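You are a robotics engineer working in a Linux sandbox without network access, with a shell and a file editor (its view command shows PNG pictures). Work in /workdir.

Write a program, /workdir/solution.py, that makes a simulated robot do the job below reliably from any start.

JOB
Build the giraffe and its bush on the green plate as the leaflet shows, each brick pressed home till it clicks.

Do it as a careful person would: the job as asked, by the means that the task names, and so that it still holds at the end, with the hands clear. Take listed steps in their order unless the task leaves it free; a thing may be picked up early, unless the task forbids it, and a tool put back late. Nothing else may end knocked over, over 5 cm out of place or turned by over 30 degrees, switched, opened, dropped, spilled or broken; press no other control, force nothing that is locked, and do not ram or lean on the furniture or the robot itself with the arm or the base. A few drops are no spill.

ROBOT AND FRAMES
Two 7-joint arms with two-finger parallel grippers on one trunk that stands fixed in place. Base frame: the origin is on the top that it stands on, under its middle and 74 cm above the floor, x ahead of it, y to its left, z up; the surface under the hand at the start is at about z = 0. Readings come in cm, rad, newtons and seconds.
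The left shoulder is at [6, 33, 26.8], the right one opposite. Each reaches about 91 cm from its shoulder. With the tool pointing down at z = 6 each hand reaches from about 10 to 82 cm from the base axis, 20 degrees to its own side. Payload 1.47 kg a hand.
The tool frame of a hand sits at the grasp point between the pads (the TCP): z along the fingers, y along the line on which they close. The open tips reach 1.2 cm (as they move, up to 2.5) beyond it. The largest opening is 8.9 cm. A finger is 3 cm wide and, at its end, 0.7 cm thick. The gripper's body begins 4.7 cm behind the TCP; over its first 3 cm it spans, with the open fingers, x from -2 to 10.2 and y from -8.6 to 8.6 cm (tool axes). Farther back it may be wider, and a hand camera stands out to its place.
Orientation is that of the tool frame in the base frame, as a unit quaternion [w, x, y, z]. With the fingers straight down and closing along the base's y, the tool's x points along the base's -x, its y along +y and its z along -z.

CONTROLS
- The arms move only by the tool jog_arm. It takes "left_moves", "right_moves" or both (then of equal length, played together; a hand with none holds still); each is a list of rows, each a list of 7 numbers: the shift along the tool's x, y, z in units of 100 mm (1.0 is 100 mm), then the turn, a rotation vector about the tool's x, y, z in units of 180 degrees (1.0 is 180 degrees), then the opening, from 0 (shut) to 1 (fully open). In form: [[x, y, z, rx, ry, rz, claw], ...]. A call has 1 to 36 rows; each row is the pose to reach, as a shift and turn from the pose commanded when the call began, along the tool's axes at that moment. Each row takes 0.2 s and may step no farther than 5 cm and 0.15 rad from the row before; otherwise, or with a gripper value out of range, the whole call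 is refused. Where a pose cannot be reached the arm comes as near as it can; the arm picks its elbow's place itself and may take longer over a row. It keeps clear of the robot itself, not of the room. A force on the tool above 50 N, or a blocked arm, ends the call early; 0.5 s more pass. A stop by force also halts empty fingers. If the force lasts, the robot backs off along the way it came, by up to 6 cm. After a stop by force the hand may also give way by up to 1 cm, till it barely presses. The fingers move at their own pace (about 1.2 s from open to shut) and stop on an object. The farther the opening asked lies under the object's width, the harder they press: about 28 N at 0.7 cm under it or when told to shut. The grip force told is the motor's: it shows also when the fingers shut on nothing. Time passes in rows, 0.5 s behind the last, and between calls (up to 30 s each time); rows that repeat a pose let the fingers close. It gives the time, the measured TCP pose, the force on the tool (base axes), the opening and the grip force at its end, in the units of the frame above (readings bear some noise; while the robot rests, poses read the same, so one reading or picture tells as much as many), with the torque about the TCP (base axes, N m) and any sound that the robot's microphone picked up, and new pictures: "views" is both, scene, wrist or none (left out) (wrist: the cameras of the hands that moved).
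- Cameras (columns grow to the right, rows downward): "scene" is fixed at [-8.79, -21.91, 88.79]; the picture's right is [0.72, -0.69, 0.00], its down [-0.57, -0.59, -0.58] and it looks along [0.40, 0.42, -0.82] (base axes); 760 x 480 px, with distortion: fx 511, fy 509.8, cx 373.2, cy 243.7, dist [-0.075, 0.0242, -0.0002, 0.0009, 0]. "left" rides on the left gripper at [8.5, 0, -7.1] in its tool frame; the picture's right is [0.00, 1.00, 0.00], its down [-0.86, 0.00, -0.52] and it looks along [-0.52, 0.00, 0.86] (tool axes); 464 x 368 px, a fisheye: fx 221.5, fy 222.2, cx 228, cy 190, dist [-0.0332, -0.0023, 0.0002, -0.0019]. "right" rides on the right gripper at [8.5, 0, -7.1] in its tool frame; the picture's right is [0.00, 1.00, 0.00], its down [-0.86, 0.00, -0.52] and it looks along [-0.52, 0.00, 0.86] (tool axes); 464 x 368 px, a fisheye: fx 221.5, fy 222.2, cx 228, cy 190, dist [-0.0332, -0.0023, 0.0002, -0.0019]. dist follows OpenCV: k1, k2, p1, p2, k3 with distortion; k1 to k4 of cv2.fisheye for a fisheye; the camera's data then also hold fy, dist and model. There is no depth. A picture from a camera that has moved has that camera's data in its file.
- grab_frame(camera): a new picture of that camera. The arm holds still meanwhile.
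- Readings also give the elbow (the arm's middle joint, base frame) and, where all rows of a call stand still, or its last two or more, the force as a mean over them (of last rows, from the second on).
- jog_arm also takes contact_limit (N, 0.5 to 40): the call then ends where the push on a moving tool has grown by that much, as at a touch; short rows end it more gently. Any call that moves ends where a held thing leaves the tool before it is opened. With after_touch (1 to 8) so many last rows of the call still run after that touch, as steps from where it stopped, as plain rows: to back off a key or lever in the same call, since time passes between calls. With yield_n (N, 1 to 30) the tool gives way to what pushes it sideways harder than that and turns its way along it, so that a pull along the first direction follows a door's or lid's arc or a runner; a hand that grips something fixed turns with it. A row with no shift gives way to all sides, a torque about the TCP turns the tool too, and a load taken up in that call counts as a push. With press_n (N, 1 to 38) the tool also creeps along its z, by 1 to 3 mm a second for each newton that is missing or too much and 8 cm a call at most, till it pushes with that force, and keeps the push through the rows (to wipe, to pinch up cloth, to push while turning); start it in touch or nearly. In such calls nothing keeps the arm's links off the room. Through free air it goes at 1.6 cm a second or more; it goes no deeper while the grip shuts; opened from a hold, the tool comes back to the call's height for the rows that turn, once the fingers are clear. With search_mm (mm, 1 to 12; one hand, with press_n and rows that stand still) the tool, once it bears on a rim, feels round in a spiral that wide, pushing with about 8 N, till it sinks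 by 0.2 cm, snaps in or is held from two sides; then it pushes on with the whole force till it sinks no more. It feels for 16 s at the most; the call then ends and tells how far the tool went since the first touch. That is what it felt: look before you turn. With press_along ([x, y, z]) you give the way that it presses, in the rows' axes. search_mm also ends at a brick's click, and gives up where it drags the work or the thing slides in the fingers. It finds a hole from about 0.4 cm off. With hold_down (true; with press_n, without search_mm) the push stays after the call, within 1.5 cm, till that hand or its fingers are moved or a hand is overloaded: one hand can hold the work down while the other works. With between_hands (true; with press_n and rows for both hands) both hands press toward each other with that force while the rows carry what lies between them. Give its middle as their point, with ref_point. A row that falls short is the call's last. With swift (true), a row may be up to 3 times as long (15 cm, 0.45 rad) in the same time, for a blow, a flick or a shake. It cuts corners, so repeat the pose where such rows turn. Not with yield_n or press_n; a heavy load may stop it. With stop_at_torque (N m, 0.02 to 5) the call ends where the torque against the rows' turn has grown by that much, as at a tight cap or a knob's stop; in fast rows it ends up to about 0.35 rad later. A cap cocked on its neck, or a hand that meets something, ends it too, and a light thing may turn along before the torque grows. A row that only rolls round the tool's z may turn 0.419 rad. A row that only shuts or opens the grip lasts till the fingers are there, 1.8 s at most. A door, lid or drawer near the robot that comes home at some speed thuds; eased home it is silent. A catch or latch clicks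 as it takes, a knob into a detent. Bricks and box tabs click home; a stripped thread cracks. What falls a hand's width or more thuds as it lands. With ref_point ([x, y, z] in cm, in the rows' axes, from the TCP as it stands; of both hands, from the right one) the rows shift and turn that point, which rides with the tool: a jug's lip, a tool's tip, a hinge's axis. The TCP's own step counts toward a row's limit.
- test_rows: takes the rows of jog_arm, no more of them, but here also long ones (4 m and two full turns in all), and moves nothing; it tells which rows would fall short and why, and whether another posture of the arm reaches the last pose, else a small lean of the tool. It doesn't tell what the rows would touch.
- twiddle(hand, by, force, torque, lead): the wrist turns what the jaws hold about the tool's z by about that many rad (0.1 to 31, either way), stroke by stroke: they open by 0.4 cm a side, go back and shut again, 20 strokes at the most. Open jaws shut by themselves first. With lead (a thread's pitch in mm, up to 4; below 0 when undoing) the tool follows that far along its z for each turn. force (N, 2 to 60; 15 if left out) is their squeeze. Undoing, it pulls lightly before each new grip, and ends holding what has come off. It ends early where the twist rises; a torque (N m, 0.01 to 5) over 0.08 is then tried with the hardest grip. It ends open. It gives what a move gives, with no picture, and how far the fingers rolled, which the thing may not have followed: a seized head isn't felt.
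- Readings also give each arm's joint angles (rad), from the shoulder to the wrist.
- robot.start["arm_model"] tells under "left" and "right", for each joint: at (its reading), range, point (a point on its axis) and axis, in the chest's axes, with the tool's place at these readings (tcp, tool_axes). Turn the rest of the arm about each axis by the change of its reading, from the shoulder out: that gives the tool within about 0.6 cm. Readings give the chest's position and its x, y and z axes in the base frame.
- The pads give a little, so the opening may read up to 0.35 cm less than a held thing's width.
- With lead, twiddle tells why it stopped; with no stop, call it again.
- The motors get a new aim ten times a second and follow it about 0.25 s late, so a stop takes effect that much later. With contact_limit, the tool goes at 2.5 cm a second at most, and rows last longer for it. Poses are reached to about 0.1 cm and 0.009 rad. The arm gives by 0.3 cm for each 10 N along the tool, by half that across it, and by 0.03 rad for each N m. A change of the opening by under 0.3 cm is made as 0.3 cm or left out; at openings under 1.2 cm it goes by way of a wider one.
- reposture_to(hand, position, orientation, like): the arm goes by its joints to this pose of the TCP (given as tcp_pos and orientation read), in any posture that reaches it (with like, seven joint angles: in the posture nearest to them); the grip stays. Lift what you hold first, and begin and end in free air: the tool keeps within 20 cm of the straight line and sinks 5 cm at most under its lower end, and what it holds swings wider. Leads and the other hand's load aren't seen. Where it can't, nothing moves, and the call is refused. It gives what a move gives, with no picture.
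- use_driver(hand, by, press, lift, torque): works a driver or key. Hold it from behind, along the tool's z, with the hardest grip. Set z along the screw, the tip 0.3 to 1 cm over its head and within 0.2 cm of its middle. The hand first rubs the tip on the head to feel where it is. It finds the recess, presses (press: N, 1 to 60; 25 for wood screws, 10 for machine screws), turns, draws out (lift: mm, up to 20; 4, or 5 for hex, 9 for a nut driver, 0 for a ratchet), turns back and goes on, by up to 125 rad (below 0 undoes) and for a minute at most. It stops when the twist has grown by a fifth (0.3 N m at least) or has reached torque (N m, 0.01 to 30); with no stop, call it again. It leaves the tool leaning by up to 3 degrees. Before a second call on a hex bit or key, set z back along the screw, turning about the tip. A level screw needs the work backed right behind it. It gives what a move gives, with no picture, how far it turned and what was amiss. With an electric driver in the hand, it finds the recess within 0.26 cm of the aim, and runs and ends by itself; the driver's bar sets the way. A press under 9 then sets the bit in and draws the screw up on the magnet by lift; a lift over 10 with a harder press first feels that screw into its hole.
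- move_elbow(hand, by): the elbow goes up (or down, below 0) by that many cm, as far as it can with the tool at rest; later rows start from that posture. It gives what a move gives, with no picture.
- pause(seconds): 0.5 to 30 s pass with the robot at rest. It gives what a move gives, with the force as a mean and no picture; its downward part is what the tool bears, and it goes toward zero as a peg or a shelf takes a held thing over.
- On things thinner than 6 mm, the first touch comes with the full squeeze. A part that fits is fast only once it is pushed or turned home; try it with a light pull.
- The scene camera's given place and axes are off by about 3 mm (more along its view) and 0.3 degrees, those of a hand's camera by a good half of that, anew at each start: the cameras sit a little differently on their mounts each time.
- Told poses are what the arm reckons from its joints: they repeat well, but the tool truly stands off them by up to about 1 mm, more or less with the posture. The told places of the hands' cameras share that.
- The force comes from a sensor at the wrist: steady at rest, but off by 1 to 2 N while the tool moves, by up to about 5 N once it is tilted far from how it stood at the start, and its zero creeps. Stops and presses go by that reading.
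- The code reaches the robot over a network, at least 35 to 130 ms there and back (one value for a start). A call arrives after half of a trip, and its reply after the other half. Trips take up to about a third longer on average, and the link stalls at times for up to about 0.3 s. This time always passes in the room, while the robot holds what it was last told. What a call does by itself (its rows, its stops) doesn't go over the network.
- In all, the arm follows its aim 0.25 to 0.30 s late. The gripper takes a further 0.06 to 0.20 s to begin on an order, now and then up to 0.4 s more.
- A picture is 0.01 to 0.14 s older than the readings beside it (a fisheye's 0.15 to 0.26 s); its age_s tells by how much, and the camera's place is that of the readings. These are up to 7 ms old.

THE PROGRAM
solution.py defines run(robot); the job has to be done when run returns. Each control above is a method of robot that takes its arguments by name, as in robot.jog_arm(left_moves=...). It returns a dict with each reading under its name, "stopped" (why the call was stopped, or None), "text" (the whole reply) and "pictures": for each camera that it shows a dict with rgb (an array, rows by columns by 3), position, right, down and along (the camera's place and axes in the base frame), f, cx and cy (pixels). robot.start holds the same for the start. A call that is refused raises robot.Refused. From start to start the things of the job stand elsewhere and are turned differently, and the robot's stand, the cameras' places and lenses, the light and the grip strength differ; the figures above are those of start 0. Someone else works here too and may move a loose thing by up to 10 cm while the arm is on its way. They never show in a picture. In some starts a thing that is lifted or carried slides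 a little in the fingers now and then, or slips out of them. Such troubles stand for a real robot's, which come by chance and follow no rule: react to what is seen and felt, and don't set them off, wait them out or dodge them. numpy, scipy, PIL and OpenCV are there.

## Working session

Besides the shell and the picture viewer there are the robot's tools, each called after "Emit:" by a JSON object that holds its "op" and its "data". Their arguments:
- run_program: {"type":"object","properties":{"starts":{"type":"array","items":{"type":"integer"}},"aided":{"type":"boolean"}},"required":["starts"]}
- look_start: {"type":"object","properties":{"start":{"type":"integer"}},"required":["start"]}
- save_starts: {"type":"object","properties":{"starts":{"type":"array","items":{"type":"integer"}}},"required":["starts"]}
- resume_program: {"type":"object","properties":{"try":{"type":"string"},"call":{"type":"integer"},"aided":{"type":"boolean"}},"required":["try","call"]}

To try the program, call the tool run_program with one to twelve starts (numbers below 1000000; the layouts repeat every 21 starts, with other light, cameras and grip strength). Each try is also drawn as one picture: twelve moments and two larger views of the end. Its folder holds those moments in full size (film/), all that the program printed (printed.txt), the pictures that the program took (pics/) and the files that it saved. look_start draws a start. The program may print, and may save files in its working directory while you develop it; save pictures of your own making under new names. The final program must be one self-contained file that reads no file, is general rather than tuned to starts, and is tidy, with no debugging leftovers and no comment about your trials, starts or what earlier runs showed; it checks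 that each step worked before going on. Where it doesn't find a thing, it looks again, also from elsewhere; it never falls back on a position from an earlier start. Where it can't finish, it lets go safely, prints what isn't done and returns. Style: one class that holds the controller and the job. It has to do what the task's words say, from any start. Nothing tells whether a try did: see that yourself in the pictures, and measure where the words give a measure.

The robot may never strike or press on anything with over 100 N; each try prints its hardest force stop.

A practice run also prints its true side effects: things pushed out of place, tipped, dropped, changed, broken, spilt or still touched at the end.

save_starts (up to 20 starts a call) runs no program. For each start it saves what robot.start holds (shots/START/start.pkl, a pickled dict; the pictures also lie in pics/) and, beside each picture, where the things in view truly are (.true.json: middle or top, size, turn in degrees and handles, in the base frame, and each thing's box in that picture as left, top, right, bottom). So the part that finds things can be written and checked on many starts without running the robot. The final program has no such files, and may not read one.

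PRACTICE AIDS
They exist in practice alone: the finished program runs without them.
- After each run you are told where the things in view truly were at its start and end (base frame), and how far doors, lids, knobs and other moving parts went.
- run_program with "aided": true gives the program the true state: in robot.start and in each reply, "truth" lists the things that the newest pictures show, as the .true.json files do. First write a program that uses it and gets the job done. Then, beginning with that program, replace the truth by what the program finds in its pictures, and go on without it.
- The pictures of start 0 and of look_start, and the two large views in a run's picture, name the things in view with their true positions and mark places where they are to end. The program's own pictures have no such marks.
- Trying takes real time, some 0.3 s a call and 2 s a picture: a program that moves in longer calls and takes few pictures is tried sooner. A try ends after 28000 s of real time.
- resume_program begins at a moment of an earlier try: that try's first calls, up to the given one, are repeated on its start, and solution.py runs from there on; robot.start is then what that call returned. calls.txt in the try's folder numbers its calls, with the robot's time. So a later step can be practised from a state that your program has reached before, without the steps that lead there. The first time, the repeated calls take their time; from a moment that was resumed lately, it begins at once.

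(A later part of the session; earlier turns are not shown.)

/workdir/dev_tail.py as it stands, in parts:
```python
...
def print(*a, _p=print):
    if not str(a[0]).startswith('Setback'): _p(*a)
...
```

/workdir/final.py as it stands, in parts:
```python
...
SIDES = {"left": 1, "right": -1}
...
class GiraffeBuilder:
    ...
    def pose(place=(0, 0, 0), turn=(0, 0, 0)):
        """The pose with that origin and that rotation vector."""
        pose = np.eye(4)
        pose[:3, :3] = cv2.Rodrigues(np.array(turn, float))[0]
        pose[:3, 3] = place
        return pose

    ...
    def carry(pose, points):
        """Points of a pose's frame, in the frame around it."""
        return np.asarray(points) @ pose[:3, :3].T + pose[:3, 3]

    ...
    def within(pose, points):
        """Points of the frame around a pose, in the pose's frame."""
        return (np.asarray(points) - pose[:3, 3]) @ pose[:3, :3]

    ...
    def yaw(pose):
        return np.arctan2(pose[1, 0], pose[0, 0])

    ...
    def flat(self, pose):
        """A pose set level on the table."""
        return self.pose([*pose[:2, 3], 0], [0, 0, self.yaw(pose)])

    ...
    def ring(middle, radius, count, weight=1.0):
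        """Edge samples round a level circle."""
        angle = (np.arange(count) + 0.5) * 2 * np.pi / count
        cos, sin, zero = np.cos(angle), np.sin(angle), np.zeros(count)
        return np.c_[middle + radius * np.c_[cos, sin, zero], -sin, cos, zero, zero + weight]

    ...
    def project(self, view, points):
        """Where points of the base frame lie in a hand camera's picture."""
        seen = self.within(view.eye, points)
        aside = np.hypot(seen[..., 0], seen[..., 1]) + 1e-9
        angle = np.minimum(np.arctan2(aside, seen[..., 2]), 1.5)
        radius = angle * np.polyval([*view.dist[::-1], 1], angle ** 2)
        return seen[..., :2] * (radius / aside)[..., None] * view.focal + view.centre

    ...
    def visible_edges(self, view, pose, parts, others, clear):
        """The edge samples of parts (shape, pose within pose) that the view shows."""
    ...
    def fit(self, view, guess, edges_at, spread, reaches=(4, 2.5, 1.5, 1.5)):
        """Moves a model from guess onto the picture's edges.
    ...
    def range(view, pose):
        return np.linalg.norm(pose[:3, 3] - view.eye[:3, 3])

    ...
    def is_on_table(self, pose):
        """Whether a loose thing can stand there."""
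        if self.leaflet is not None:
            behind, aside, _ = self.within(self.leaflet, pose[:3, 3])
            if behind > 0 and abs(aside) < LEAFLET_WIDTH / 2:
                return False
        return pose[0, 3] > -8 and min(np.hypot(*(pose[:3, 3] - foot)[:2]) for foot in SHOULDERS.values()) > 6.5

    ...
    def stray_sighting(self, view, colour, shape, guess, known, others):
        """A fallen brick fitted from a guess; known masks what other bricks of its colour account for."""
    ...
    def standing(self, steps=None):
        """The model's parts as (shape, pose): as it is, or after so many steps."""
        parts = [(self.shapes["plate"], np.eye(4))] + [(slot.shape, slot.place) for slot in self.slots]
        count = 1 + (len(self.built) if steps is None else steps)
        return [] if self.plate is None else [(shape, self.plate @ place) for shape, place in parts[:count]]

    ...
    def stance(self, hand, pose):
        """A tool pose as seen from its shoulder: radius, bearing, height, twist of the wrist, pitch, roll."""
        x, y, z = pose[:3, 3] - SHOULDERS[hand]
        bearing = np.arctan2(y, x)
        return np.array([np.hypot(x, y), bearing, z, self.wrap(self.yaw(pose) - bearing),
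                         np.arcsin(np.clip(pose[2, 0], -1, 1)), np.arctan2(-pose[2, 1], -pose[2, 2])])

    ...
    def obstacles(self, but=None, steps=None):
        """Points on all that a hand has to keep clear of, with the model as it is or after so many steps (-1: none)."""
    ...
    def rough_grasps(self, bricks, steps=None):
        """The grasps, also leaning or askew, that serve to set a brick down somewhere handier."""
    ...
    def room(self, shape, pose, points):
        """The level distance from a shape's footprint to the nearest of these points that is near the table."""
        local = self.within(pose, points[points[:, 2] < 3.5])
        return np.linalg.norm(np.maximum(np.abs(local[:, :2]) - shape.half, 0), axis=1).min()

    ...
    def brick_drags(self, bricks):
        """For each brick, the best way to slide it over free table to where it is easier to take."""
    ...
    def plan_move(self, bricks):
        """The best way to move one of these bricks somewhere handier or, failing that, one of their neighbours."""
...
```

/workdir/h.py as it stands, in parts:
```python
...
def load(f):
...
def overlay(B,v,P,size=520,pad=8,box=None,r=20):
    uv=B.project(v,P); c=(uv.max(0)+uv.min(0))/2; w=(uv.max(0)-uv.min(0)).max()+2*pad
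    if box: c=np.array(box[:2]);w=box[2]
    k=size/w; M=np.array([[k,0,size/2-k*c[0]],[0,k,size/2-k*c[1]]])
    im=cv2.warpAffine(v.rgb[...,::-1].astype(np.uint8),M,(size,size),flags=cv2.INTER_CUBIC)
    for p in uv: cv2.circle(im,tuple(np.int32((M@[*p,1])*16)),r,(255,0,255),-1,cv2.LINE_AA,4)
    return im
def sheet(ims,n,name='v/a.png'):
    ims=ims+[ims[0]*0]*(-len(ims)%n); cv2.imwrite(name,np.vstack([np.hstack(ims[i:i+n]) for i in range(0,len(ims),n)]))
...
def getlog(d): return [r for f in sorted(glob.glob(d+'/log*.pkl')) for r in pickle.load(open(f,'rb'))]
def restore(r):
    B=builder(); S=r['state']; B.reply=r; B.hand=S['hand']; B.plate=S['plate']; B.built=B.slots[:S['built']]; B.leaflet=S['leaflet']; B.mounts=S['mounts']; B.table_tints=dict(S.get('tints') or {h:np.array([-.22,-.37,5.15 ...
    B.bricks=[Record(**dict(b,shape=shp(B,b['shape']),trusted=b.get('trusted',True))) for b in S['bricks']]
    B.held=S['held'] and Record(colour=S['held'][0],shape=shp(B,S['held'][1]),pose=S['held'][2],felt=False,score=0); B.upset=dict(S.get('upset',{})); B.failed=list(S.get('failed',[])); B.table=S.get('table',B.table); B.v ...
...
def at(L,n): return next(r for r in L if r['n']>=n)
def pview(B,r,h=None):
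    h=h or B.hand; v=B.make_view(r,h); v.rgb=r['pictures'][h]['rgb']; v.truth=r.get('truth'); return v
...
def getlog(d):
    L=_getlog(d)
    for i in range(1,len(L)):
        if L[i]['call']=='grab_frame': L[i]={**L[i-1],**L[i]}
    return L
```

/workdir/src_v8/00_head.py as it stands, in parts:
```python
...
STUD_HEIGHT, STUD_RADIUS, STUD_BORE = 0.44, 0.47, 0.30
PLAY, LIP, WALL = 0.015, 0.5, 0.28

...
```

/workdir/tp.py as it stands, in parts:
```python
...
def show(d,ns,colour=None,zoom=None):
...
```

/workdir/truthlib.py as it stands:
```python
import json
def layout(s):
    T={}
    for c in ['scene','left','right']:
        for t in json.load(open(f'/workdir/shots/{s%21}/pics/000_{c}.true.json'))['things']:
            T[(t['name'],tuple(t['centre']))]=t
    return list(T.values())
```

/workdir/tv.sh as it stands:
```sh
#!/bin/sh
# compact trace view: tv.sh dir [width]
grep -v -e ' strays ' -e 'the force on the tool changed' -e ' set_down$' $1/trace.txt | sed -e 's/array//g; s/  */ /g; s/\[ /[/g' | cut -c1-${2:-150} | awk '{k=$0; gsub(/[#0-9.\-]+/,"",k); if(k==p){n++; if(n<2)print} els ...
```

View /workdir/v/a.png

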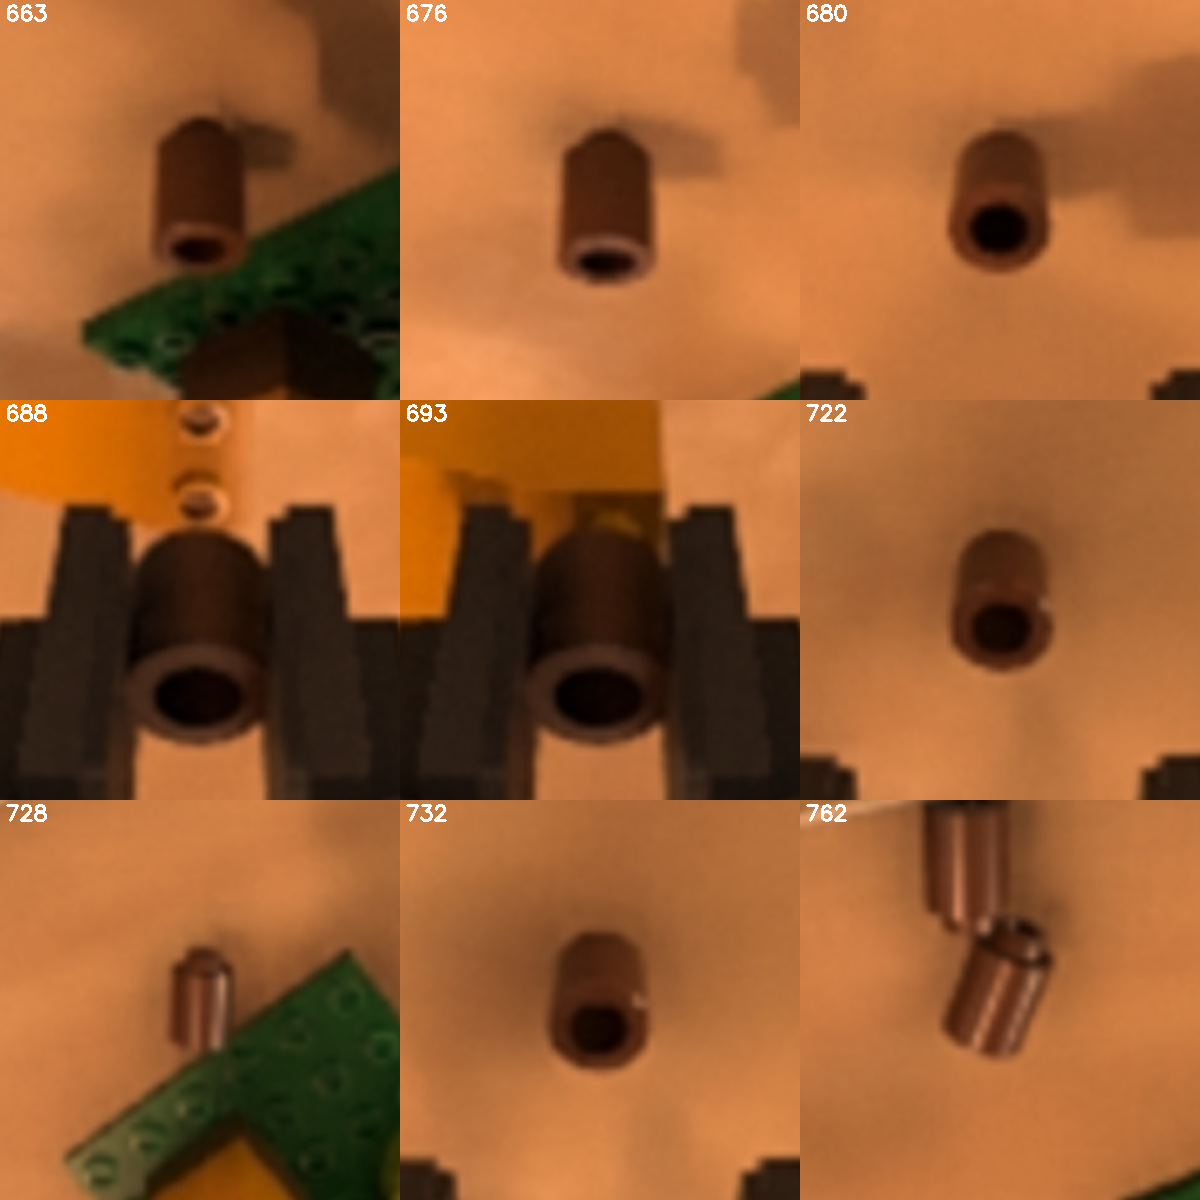

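```bash
cd /workdir; cat tq.py | head -60; cat tr.py | head -50; cat > /tmp/a.py <<'E'
import sys; sys.path.insert(0,'/workdir')
from h import *
L=getlog('runs/035_start332'); ims=[]
for n,P in [(663,[25.43,26.6,0]),(676,[32.17,34.87,0]),(680,[32.17,34.87,0]),(722,[24.69,7.26,0]),(732,[24.69,7.26,0]),(614,[28.36,39.71,0]),(632,[33.25,44.83,0])]:
    r=next(r for r in L if r['n']>=n and r.get('pictures')); B=restore(r); v=pview(B,r,'left')
    S=B.shapes['1x1 round']; known=np.zeros_like(v.clear)
    out=[]
    for k in (0,1):
        b=B.stray_sighting(v,'brown',S.fallen[k],B.pose(P),known,B.standing())
        f=B.fit(v,B.pose(P),lambda pose:B.visible_edges(v,pose,S.fallen[k].parts,[],v.clear),[0.7, 0.7, 0.25, 0.12, 0.12, 0.25], (7, 4, 2.5, 1.5, 1.5))
        e=B.visible_edges(v,f.pose,S.fallen[k].parts,[],v.clear)
        ims.append(overlay(B,v,B.carry(f.pose,e[:,:3]),size=300,r=14))
        out.append((b and round(float(b.merit),2),round(float(f.score),2),f.pose[:3,3].round(2),round(float(np.arccos(f.pose[2,2])),2)))
    print(n,out)
sheet(ims,4)
E
python3 /tmp/a.py
```

```text
# builds a test set of near views of displaced bricks
from h import *
cases=[]
for d in sorted(glob.glob('runs/02[1-9]_*'))+sorted(glob.glob('runs/03*')):
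    try: L=getlog(d)
    except Exception: continue
    count={}
    for r in L:
        S=r['state']
        if not r.get('pictures') or not S.get('upset') or S['held'] or not r.get('truth') or S['plate'] is None or 'tints' not in S: continue
        h=S['hand']
        if h not in r['pictures']: continue
        B=restore(r); v=None
        for t in r['truth']:
            try: k=kind(t['name'])
            except Exception: continue
            if k not in S['upset']: continue
            c=np.array(t['centre'])
            if any(np.linalg.norm(B.carry(p,[0,0,1.18])-c)<.3 for s,p in B.standing()[1:]): continue
            v=v or pview(B,r,h)
            if np.linalg.norm(c-v.eye[:3,3])>25 or B.sample(v.clear,B.project(v,c+np.array([[2,0,0],[-2,0,0],[0,2,0],[0,-2,0]]))).min()==0: continue
            key=(k,tuple(np.round(c/.5)))
            count[key]=count.get(key,0)+1
            if count[key]<=2: cases.append(dict(d=d,r=r,kind=k,t=t))
pickle.dump(cases,open('/tmp/cases.pkl','wb')); print(len(cases)); print(cases[-1]['t'])
# evaluates stray perception on /tmp/cases.pkl; "bare": with no brick of the colour known beforehand
from h import *
from multiprocessing import Pool
cv2.setNumThreads(1)
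C=pickle.load(open('/tmp/cases.pkl','rb'))
def one(i):
    if C[i].get('skip'): return i,'ok',0,0,0
    c=C[i]; r=c['r']; B=restore(r); v=pview(B,r); t=c['t']; t0=time.process_time()
    if 'bare' in sys.argv: B.bricks=[b for b in B.bricks if b.colour!=c['kind'][0]]
    B.note_bricks(v); cen=np.array(t['centre'])
    mid=lambda b:B.carry(b.pose@getattr(b.shape,'lie',np.eye(4)),[0,0,1.18])
    near=[b for b in B.bricks if b.colour==c['kind'][0] and np.linalg.norm(mid(b)-cen)<3 and b.clock==v.clock]
    b=min(near,key=lambda b:np.linalg.norm(mid(b)-cen),default=None)
    if b is None: return i,'miss',0,0,time.process_time()-t0
    e=np.linalg.norm(mid(b)-cen); up=(b.pose@getattr(b.shape,'lie',np.eye(4)))[2,2]; dt=abs(np.degrees(np.arccos(np.clip(up,-1,1)))-t['tilt'])
    return i,'kind' if b.shape.name!=c['kind'][1] else 'off' if e>.7 else 'tilt' if dt>20 else 'ok',round(float(b.merit),2),round(float(e),1),time.process_time()-t0
if __name__=='__main__':
    R=Pool(2).map(one,range(len(C)),4); pickle.dump(R,open('/tmp/res.pkl','wb'))
    from collections import Counter
    print(Counter(x[1] for x in R),'cpu/view %.1f'%np.mean([x[4] for x in R]))
    for i,s,m,e,_ in R:
        if s!='ok': c=C[i]; print(i,s,m,e,c['d'][5:],c['r']['n'],c['kind'],c['t']['centre'],c['t']['tilt'])
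663 [(1.95, 0.59, array([25.39, 26.53, -0.03]), 0.02), (1.82, 0.51, array([25.63, 26.88, -0.17]), 0.02)]
676 [(1.95, 0.66, array([32.06, 34.55,  0.04]), 0.02), (1.83, 0.59, array([32.26, 34.76, -0.2 ]), 0.05)]
680 [(1.99, 0.72, array([32.14, 34.85, -0.05]), 0.01), (1.91, 0.58, array([32.26, 34.9 , -0.16]), 0.03)]
722 [(1.97, 0.67, array([24.66,  7.26, -0.05]), 0.01), (1.92, 0.59, array([24.72,  7.14, -0.14]), 0.04)]
732 [(1.98, 0.69, array([24.67,  7.3 , -0.08]), 0.01), (1.91, 0.58, array([24.71,  7.18, -0.2 ]), 0.03)]
614 [(2.06, 0.64, array([28.3 , 39.69, -0.13]), 0.05), (1.59, 0.44, array([28.52, 39.82, -0.02]), 0.06)]
632 [(2.09, 0.66, array([33.18, 44.8 , -0.14]), 0.04), (1.61, 0.48, array([33.45, 44.9 , -0.03]), 0.07)]
```

View /workdir/v/a.png

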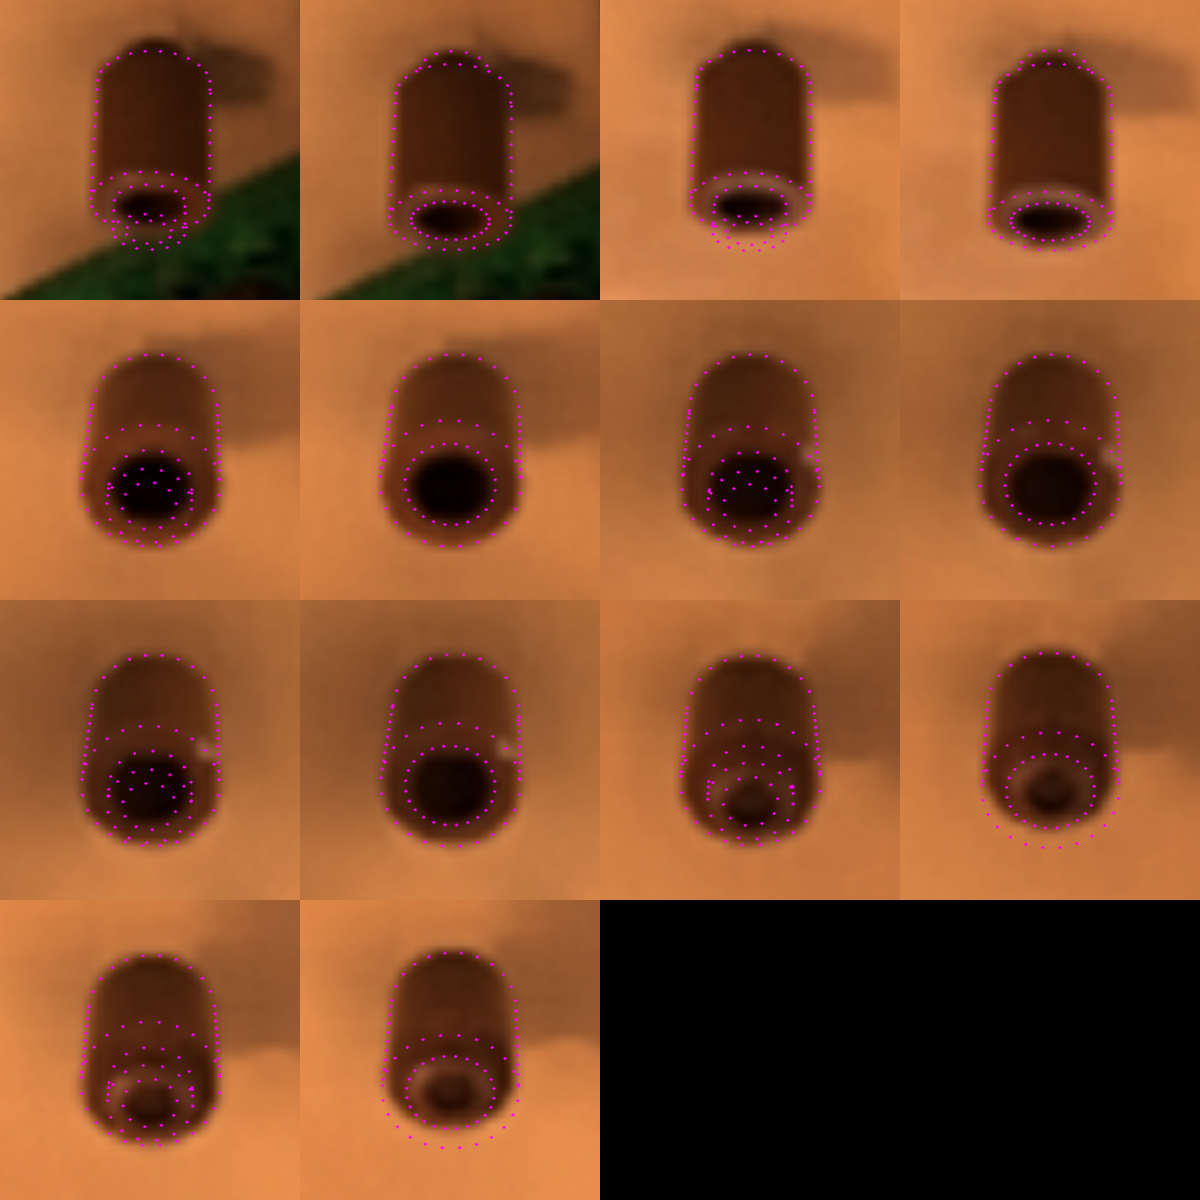

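```bash
cd /workdir; cat > /tmp/a.py <<'E'
import sys; sys.path.insert(0,'/workdir')
from h import *
# collect near views of horns the program believed upright or upside down
C=[]
for d in sorted(glob.glob('runs/02[1-9]_*'))+sorted(glob.glob('runs/03*')):
    try: L=getlog(d)
    except Exception: continue
    seen=set()
    for i,r in enumerate(L[:-1]):
        S=L[i+1]['state']; h=r['state']['hand']
        if h not in r.get('pictures',{}) or S['held'] or S['plate'] is None or 'tints' not in S: continue
        for b in S['bricks']:
            if b['shape'] in('1x1 round','1x1 round/0','1x1 round/1') and b['clock']==r['clock'] and b['range']<24 and S['built']>=15 and b['pose'][2,3]<.4:
                key=tuple(np.round(b['pose'][:2,3]/1.5))+(round(b['range']/3),)
                if key in seen: continue
                seen.add(key); C.append(dict(d=d,r=r,b=b))
pickle.dump(C,open('/tmp/horns.pkl','wb')); print(len(C))
E
python3 /tmp/a.py; cat > /tmp/b.py <<'E'
import sys; sys.path.insert(0,'/workdir')
from h import *
C=pickle.load(open('/tmp/horns.pkl','rb')); R=[]
for c in C:
    r=c['r']; B=restore(r); v=pview(B,r); S=B.shapes['1x1 round']; known=np.zeros_like(v.clear); P=B.flat(c['b']['pose']); o=[]
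    for rad in (.505,.45,.42):
        for k in (0,1):
            body=S.fallen[k].parts[0][0]; S.hollow=B.ring([0,0,0],rad,24); body.edges=np.vstack([S.edges,S.hollow])
            b=B.stray_sighting(v,'brown',S.fallen[k],P,known,B.standing()); o.append(b.merit if b else 0)
    cc=B.project(v,B.carry(P,[0,0,1.2])); im=overlay(B,v,P[None,:3,3]+[[0,0,50]],size=110,box=(*cc,44),r=1)
    im=np.uint8(255*(im/255.)**.6)
    R.append((o[1]-o[0],o[3]-o[2],o[5]-o[4],im))
R.sort(key=lambda x:-x[1]); ims=[]
for a,b,c,im in R[:72]:
    for j,t in enumerate((a,b,c)): cv2.putText(im,'%.2f'%t,(1,11+12*j),0,.35,(255,255,255),1)
    ims.append(im)
sheet(ims,12); print(np.round([x[1] for x in R],2))
E
python3 /tmp/b.py
```

```text
117
[ 1.16  0.27  0.15  0.14  0.11  0.   -0.05 -0.18 -0.19 -0.2  -0.21 -0.23 -0.26 -0.27 -0.3  -0.3  -0.32 -0.34 -0.37 -0.37 -0.38 -0.38 -0.38 -0.38 -0.38 -0.39 -0.4  -0.4  -0.41 -0.42 -0.43 -0.43 -0.44
 -0.44 -0.44 -0.44 -0.45 -0.45 -0.45 -0.46 -0.46 -0.46 -0.47 -0.47 -0.47 -0.47 -0.48 -0.49 -0.49 -0.5  -0.5  -0.5  -0.5  -0.5  -0.5  -0.5  -0.51 -0.51 -0.51 -0.51 -0.51 -0.51 -0.52 -0.52 -0.52 -0.53
 -0.53 -0.53 -0.53 -0.54 -0.54 -0.54 -0.54 -0.54 -0.54 -0.54 -0.54 -0.55 -0.55 -0.55 -0.55 -0.55 -0.56 -0.56 -0.56 -0.56 -0.56 -0.56 -0.56 -0.57 -0.57 -0.58 -0.58 -0.58 -0.58 -0.58 -0.59 -0.59 -0.59
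 -0.59 -0.6  -0.61 -0.62 -0.62 -0.62 -0.63 -0.63 -0.63 -0.63 -0.64 -0.65 -0.67 -0.68 -0.68 -0.68 -0.72 -0.78]
```

View /workdir/v/a.png

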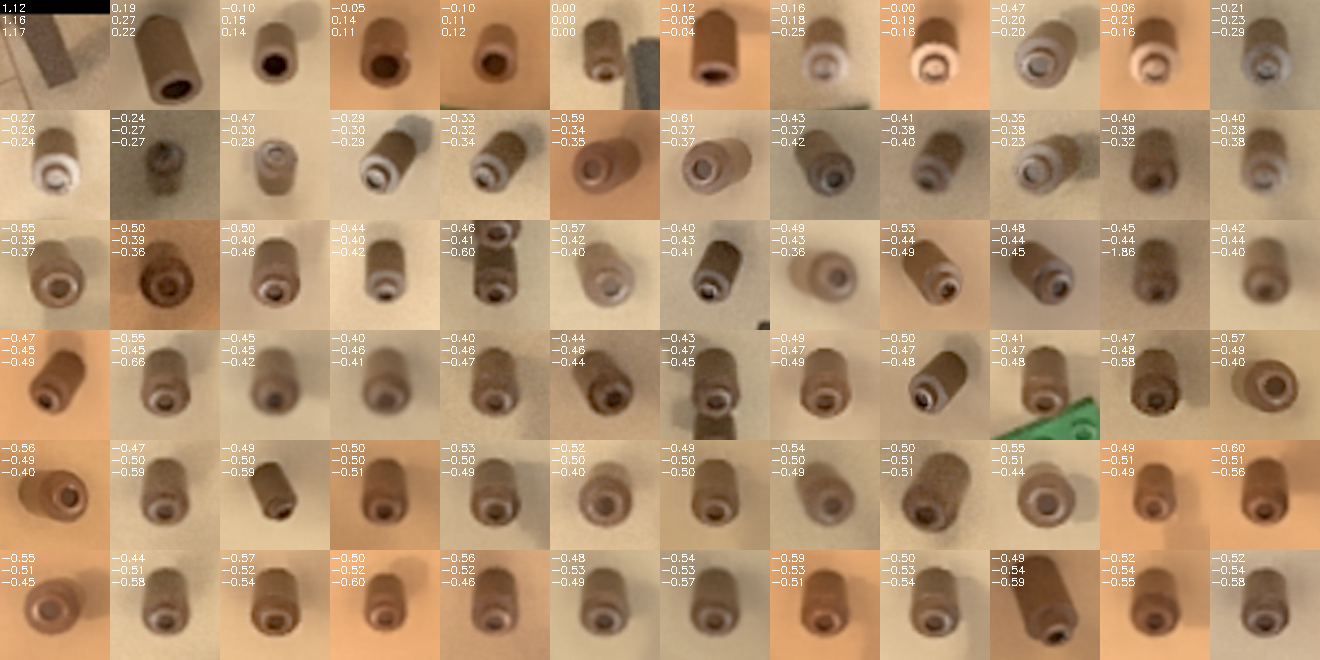

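```bash
cd /workdir; ./tv.sh runs/035_start334 170 | awk '/STEP 15/{f=1} f' | grep -v -e ' aim ' -e ' rub ' -e gather | head -70; echo ======; ./tv.sh runs/035_start330 170 | awk '/STEP 13/{f=1} f' | grep -v -e ' aim ' -e ' rub ' -e gather | head -40
```

```text
#564 t845.9 cpu64 STEP 15 brown 1x1 round
 #569 move left b1x1 round [31.24 -7.33 0. ] tilt0.0 m1.92 rg19 r48 psi43 p-0 gap3.1 cost3.3 r57 psi-21 p-0
 #581 touch -0.10 F [0. 0.5 2.7]
 #585 press 5-8 -> clk 0 sunk 0.02 over 0.15 Fz [6. 7. 9. 2.] z [-0.02 -0.02 -0.02 -0.02]
 #591 press 5-25 -> clk 1 sunk 0.27 over -0.07 Fz [4. 5. 6. 1.] z [-0.05 -0.27 -0.28 -0.27]
 #591 plug travel 0.40 clicks 1 bias [0. 0.]
#593 t887.5 cpu70 STEP 16 brown 1x1 round
 #598 move left b1x1 round [38.67 -1.96 0. ] tilt0.0 m1.83 rg18 r47 psi-29 p0 gap3.1 cost4.1 r55 psi-22 p0
 #604 FORCED SLIP brown 1x1 round at [35.94 -6.71 16.23]
!! #605 move: RuntimeError('the brick has slipped out of the fingers')
 #605 RECOVER
 #608 look_at [31.32 51.56 0. ] (30,)
 #614 look_at [65.34 43.56 0. ] (30,)
 #619 look_at [39.8 1.55 0.09] (12, 20, 30)
 #632 move left b1x1 round/2 [39.82 1.82 0. ] tilt0.0 m1.86 rg19 r46 psi-64 p-25 gap3.1 cost27.4 ROUGH [0.99 0.14 0.49]
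#646 t958.3 cpu74 STEP 16 brown 1x1 round
 #652 move left b1x1 round [33.38 -1.6 0. ] tilt0.0 m1.85 rg18 r44 psi-99 p0 gap3.1 cost5.2 r55 psi-22 p0
 #659 t974.7 None ['heard: thud'] [32.44 -8.16 19.3 ] F [-0.5, 0.1, 0.1] gap 2.44
 #659 FORCED SLIP brown 1x1 round at [32.95 -6.42 19.26]
!! #660 move: RuntimeError('the brick has slipped out of the fingers')
 #660 RECOVER
 #663 look_at [41. -17.81 0.01] (12, 20, 30)
#681 t1005.7 cpu79 STEP 16 brown 1x1 round
#695 survey plate [26.24 -20.36] 2 leaflet [43.5 -28. ] ['b1x1 round', 'b1x1 round?', 'b1x1 round?']
 #695 look_at [29.26 47.3 0.04] (12, 20, 30)
 #703 look_at [15.98 80.45 0.02] (12, 20, 30)
 #710 look_at [15.39 70.84 0. ] (12, 20, 30)
 #722 look_at [41.35 -17.73 0.01] (12, 20, 30)
!! #734 fetch: RuntimeError('no brown 1x1 round brick is to be found or got at')
 #734 RECOVER
#736 t1104.3 cpu97 STEP 16 brown 1x1 round
!! #736 fetch: RuntimeError('no brown 1x1 round brick is to be found or got at')
 #736 RECOVER
#748 survey plate [26.31 -20.16] 2 leaflet [43.5 -27.5] ['b1x1 round', 'b1x1 round?']
 #748 look_at [34.25 55.91 0. ] (12, 20, 30)
 #756 look_at [41.2 -17.81 0.11] (12, 20, 30)
#768 t1177.3 cpu111 STEP 16 brown 1x1 round
!! #768 fetch: RuntimeError('no brown 1x1 round brick is to be found or got at')
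 #768 RECOVER
#770 t1181.0 cpu113 STEP 16 brown 1x1 round
!! #770 fetch: RuntimeError('no brown 1x1 round brick is to be found or got at')
 #770 RECOVER
#772 t1185.0 cpu116 STEP 16 brown 1x1 round
!! #772 fetch: RuntimeError('no brown 1x1 round brick is to be found or got at')
 #772 RECOVER
#774 t1189.8 cpu119 STEP 16 brown 1x1 round
!! #774 fetch: RuntimeError('no brown 1x1 round brick is to be found or got at')
 #774 RECOVER
#786 survey plate [26.24 -20.24] 2 leaflet [43.5 -27.5] ['b1x1 round', 'b1x1 round?']
 #786 look_at [65.25 43.56 0. ] (12, 20, 30)
 #796 look_at [41.35 -17.71 0.01] (12, 20, 30)
#810 t1264.1 cpu128 STEP 16 brown 1x1 round
!! #810 fetch: RuntimeError('no brown 1x1 round brick is to be found or got at')
 #810 RECOVER
#812 t1267.6 cpu131 STEP 16 brown 1x1 round
!! #812 fetch: RuntimeError('no brown 1x1 round brick is to be found or got at')
 #812 RECOVER
#814 t1271.4 cpu133 STEP 16 brown 1x1 round
!! #814 fetch: RuntimeError('no brown 1x1 round brick is to be found or got at')
 #814 RECOVER
#816 t1275.8 cpu136 STEP 16 brown 1x1 round
!! #816 fetch: RuntimeError('no brown 1x1 round brick is to be found or got at')
 #816 RECOVER
 #818 look_at [26.37 -20.04 0. ] (35.0,)
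END built 16 calls 829 t 1294.7 cpu 139
======
#395 t591.4 cpu34 STEP 13 yellow 2x3
 #400 move left y2x3 [10.19 -4.3 0. ] tilt0.0 m2.11 rg19 r38 psi64 p-0 gap4.7 cost4.7 r26 psi150 p-0
 #412 t614.4 None ['heard: thud'] [28.42 18.5 21.36] F [0.3, 0.3, 0.1] gap 4.08
 #412 FORCED SLIP yellow 2x3 at [28.17 17.16 21.4 ]
!! #413 move: RuntimeError('the brick has slipped out of the fingers')
 #413 RECOVER
 #416 look_at [28.42 18.51 0. ] (24, 30, 35)
 #423 look_at [27.62 8.81 0.04] (12, 20, 30)
#432 t639.0 cpu38 STEP 13 yellow 2x3
 #437 move left y2x3 [27.57 8.68 0. ] tilt0.0 m1.78 rg18 r33 psi94 p0 gap4.7 cost2.0 r26 psi-30 p0
 #449 touch 0.06 F [0.9 0.4 2.6]
!! #469 plug: RuntimeError('the brick does not find the studs')
 #469 RECOVER
 #485 move left y2x3/1 [18.59 10.15 0.02] tilt0.0 m2.04 rg18 r27 psi-0 p-33 gap4.7 cost22.2 ROUGH [0.99 0.01 0. ]
 #489 nohover left r32 psi-98 p57 [23.14 5.93 3.4 ]
 #505 move left y2x3/2 [18.09 8.74 0.01] tilt0.0 m2.14 rg20 r26 psi-130 p-33 gap4.7 cost35.1 ROUGH [0.99 0. 0. ]
 #511 t788.5 stopped in row 8 (left hand): the held thing left the tool; the commanded pose is now the measured one [] [17.36 7.61 9.53] F [0.3, 0.2, 0.0] gap 0.0
!! #511 jog: RuntimeError('the brick has slipped out of the fingers')
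 #511 RECOVER
#514 t791.8 cpu54 STEP 13 yellow 2x3
 #517 move left y2x3 [17.28 8.87 0. ] tilt0.0 m2.14 rg18 r27 psi-117 p0 gap4.7 cost2.0 r26 psi-30 p0
!! #521 take: RuntimeError("the fingers did not close on the brick's sides")
 #521 RECOVER
#533 survey plate [25.97 21.92] -61 leaflet [44.5 14. ] ['b1x1 round', 'b1x1 round?', 'y2x3', 'y2x3 slope']
 #533 look_at [13.66 16.54 0. ] (12, 20, 30)
#544 t861.5 cpu65 STEP 13 yellow 2x3
 #548 move left y2x3 [13.56 16.55 0. ] tilt0.0 m2.11 rg19 r19 psi-21 p-15 gap6.3 cost17.6 ROUGH [-0.26 0. 0. ]
 #566 move left y2x3 [17.03 10.51 0. ] tilt0.0 m2.20 rg18 r25 psi-92 p0 gap4.7 cost1.6 r26 psi-30 p0
 #577 touch 0.12 F [-0.4 -0.2 3.4]
 #585 press 15-25 -> clk 1 sunk 0.33 over -0.07 Fz [6. 10. 11. 11. 15. 1.] z [-0.03 -0.15 -0.33 -0.34 -0.34 -0.33]
 #585 plug travel 0.40 clicks 1 bias [-0.04 0.01]
#587 t924.3 cpu68 STEP 14 yellow 2x3 slope
 #592 move left y2x3 slope [22.59 -17.16 0. ] tilt0.0 m2.04 rg19 r53 psi-1 p-0 gap4.7 cost2.3 r27 psi-29 p-0
 #604 touch 0.10 F [-1.2 0.1 3.9]
 #613 press 15-25 -> clk 1 sunk 0.31 over -0.07 Fz [8. 12. 14. 16. 20. 22. 1.] z [-0.02 -0.04 -0.05 -0.31 -0.32 -0.33 -0.31]
 #613 plug travel 0.40 clicks 1 bias [-0.04 0.01]
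#615 t967.0 cpu71 STEP 15 brown 1x1 round
 #619 move left b1x1 round [31.16 31.55 0. ] tilt0.0 m1.69 rg19 r25 psi3 p0 gap3.1 cost0.5 r25 psi-29 p0
 #627 t985.1 None ['heard: thud, thud'] [27.25 20.04 25.21] F [0.2, 0.0, 0.4] gap 2.48
 #627 FORCED SLIP brown 1x1 round at [27.25 20.07 25.22]
```

```bash
cd /workdir; python3 tq.py | head -1; timeout 280 python3 tr.py bare | head -1; sed -i 's/PLAY, LIP, WALL = 0.015, 0.5, 0.28/PLAY, LIP, WALL = 0.015, 0.5, 0.33/' src/00_head.py; timeout 280 python3 tr.py bare | head -30
```

```text
504
Still running in the background as job /tmp/bash_jobs.1000/7f3addbd5e26 (pid 7459).
```

```bash
cd /workdir; cat /tmp/bash_jobs.1000/7f3addbd5e26/stdout; cat /tmp/bash_jobs.1000/7f3addbd5e26/stderr | tail -3; ls -la /tmp/res.pkl; grep -n WALL src/00_head.py; pgrep -af tr.py | head
```

```text
504
-rw-r--r-- 1 agent agent 10883 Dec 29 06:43 /tmp/res.pkl
17:PLAY, LIP, WALL = 0.015, 0.5, 0.33
```

```bash
cd /workdir; rm -rf /tmp/w28 /tmp/w33; for w in 28 33; do mkdir /tmp/w$w; cp -r src h.py tr.py truthlib.py /tmp/w$w/; ln -s /workdir/shots /tmp/w$w/shots; sed -i "s/0.015, 0.5, 0.33/0.015, 0.5, 0.$w/" /tmp/w$w/src/00_head.py; done
(cd /tmp/w33; OMP_NUM_THREADS=1 OPENBLAS_NUM_THREADS=1 python3 tr.py bare > out.txt; cp /tmp/res.pkl res.pkl; cd /tmp/w28; OMP_NUM_THREADS=1 OPENBLAS_NUM_THREADS=1 python3 tr.py bare > out.txt; cp /tmp/res.pkl res.pkl) > /dev/null 2>&1 &
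cat > /tmp/a.py <<'E'
import sys; sys.path.insert(0,'/workdir')
from h import *
from tp import show
for d,n in (('runs/035_start334',681),('runs/035_start332',764)):
    L=getlog(d); r=at(L,n); B=restore(r); B.failed=[]
    print(d,B.plate[:2,3],np.degrees(B.yaw(B.plate)),B.leaflet[:2,3],np.degrees(B.yaw(B.leaflet)))
    for b in B.bricks: print(b.shape.name,b.pose[:3,3],np.degrees(B.yaw(b.pose)),b.merit,b.trusted,b.shape is b.shape.kind, B.within(B.leaflet,b.pose[:3,3]))
    print(len(list(B.rough_grasps(B.bricks))),len(list(B.brick_drags(B.bricks))), [ (h,p[:3,3]) for h,p in r['state']['failed']])
sheet(show('runs/035_start334',[668,675])+show('runs/035_start332',[758,783]),2)
E
python3 /tmp/a.py; ./tv.sh runs/035_start334 170 | sed -n '/#663 look_at/,/#681/p'
```

```text
runs/035_start334 [ 26.144 -20.137] 2.218948349806362 [ 43.5 -27.5] 4.0
1x1 round [ 40.999 -17.805   0.013] -91.27536661398057 2.0539243865567336 False False [-1.819  9.845  0.013]
0 0 [('right', array([ 25.229, -20.804,   3.506])), ('right', array([ 30.256, -18.309,  19.422])), ('left', array([39.585,  1.095,  3.141]))]
runs/035_start332 [26.966 19.311] 14.154294009430794 [41.5 12.5] -2.0
1x1 round [40.344 26.518  0.001] 174.44757427826372 1.954575780501104 False False [-1.644 13.969  0.001]
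1x1 round [ -7.935 -88.445   0.004] 127.38410061527415 1.5677010109762206 False False [ -45.882 -102.609    0.004]
1x1 round [37.969 26.313  0.044] -30.48303111284155 1.6122296124856208 False False [-4.011 13.681  0.044]
0 0 []
762 brown 1x1 round 2 [40.3 26.5  0. ] tilt 0.00 m1.95 rg40
762 brown 1x1 round 2 [ -7.9 -88.4   0. ] tilt 0.00 m1.57 rg57
762 brown 1x1 round 2 [38.  26.3  0. ] tilt 0.04 m1.61 rg21
787 brown 1x1 round 2 [38.  26.3  0. ] tilt 0.04 m1.56 rg21
787 brown 1x1 round 2 [40.2 26.4  0.3] tilt 0.25 m1.43 rg20
 #663 look_at [41. -17.81 0.01] (12, 20, 30)
#681 t1005.7 cpu79 STEP 16 brown 1x1 round
```

View /workdir/v/a.png

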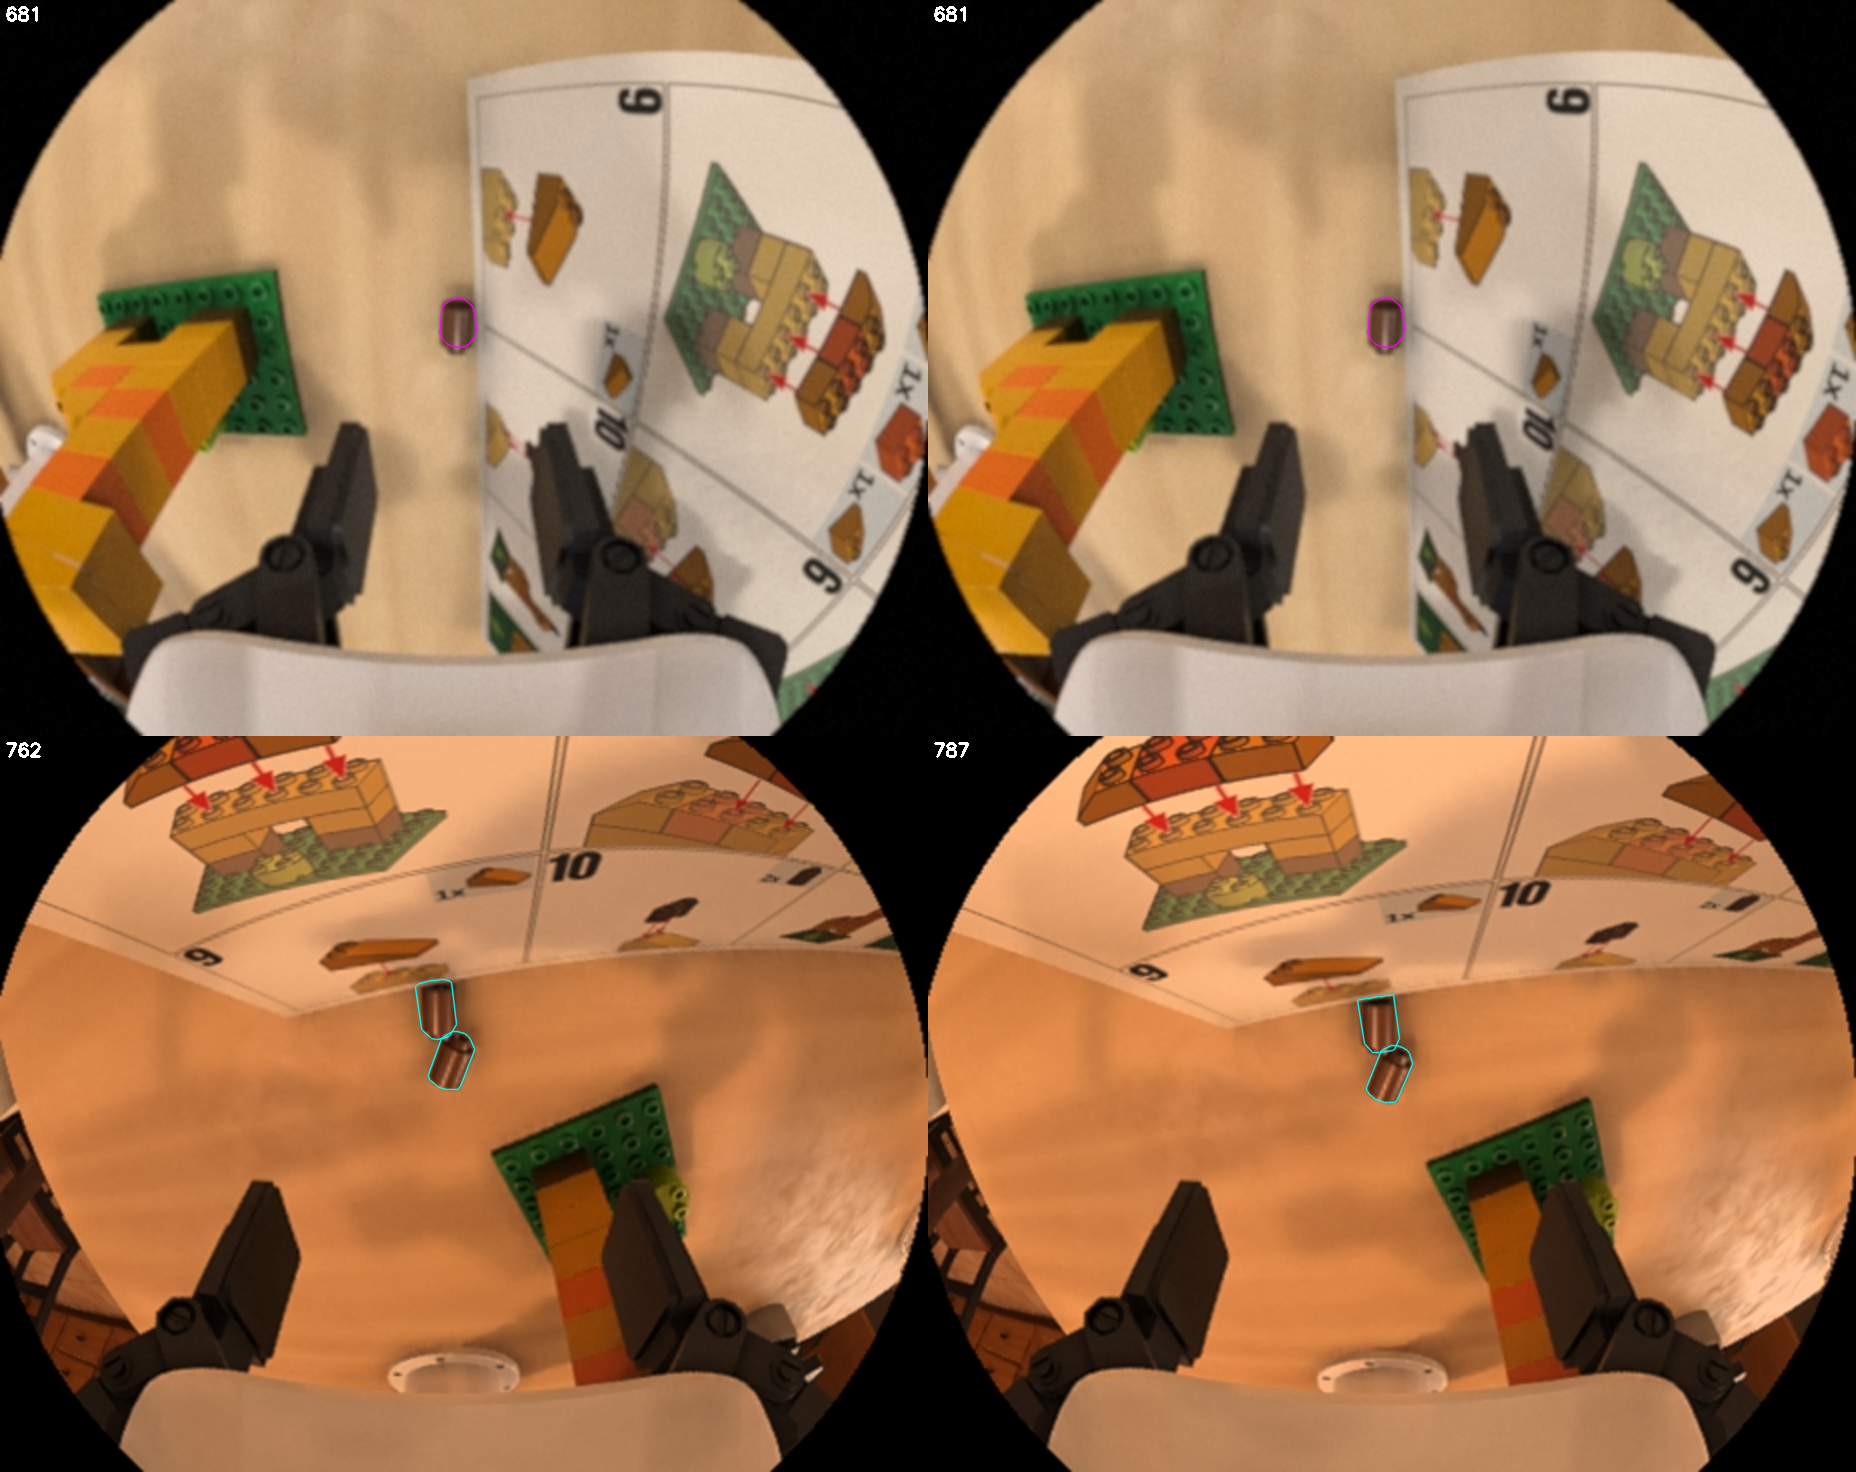

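```bash
cd /workdir; cat > ts.py <<'E'
# how often a lying horn can be got at, by simulated plans
from h import *
from collections import Counter
import os
if not os.path.exists('/tmp/ends.pkl'):
    E=[]
    for d in sorted(glob.glob('runs/033_*'))+sorted(glob.glob('runs/035_*')):
        L=getlog(d); r=next((r for r in L if r['state']['built']==15),None)
        if r: E.append({k:v for k,v in r.items() if k not in('pictures','truth')})
    pickle.dump(E,open('/tmp/ends.pkl','wb'))
E=pickle.load(open('/tmp/ends.pkl','rb')); rng=np.random.default_rng(1); out=Counter(); bad=[]; t0=time.process_time()
for e,r in enumerate(E):
  for k in range(int(sys.argv[1])):
    B=restore(r); B.failed=[]; S=B.shapes['1x1 round']; edge=k%2==0
    if 'hull' in sys.argv: B.table=np.vstack([B.table,B.carry(B.leaflet,[[0,21,0],[0,-21,0]])[:,:2]])
    while True:
        if edge:
            y=B.within(B.leaflet,B.plate[:3,3])[1]+rng.uniform(-14,14)
            a=rng.choice([np.pi/2,-np.pi/2,rng.uniform(-3.14,3.14)]); P=B.leaflet@B.pose([-1.4-.5*abs(np.cos(a)),y,0],[0,0,a])
        else: P=B.pose(B.plate[:3,3]+np.r_[rng.uniform(-14,14,2),0],[0,0,rng.uniform(-3.14,3.14)])
        B.bricks=[]
        if B.room(S.fallen[2],P,B.obstacles())>.0 and B.is_on_table(P) and (np.abs(B.within(B.plate,P[:3,3])[:2])>[7.2,5.6]).any(): break
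    b=Record(colour='brown',shape=S.fallen[2],pose=P,merit=2,seen=2,trusted=False,range=19,clock=0); B.bricks=[b]; res='loop'
    for i in range(5):
        m=B.plan_move([b])
        if m is None: res='none%d'%i; break
        if m.slide is None: res='grasp%d'%i; break
        b.pose=m.slide@b.pose
    out['edge' if edge else 'near',res]+=1
    if not res.startswith('grasp'): bad.append((e,res,B.within(B.plate,b.pose[:3,3])[:2].round(1).tolist(),B.within(B.leaflet,b.pose[:3,3])[0].round(1),round(min(B.stance(h,b.pose)[0] for h in SIDES))))
print(sorted(out.items()),'cpu %.1f'%((time.process_time()-t0)/sum(out.values())))
if 'v' in sys.argv:
    for x in bad: print(*x)
E
export OMP_NUM_THREADS=1 OPENBLAS_NUM_THREADS=1; timeout 550 python3 ts.py 6 v
```

```text
[(('edge', 'grasp0'), 32), (('edge', 'none0'), 16), (('near', 'grasp0'), 43), (('near', 'grasp1'), 1), (('near', 'none0'), 4)] cpu 0.3
0 none0 [15.1, 9.9] -1.4 42
0 none0 [10.3, 17.4] -1.4 40
0 none0 [14.7, 10.5] -1.4 41
3 none0 [-11.2, 16.9] -1.6 40
3 none0 [-13.3, 16.8] -1.4 40
3 none0 [-12.1, 17.0] -1.4 40
3 none0 [-3.2, -8.3] -27.7 17
4 none0 [18.3, 1.5] -1.4 39
5 none0 [17.3, 5.5] -1.4 43
8 none0 [10.2, 11.4] -1.4 39
8 none0 [11.2, 9.8] -2.7 39
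8 none0 [-4.2, 14.6] -1.4 34
9 none0 [1.2, 12.5] -1.4 39
11 none0 [14.8, 11.7] -1.4 41
12 none0 [-15.0, 12.3] -1.9 41
13 none0 [11.5, -5.9] -1.9 38
13 none0 [9.6, -4.8] -4.0 35
15 none0 [15.7, -11.7] -1.4 36
15 none0 [15.7, -11.7] -1.4 36
15 none0 [13.0, -1.7] -3.7 35
```

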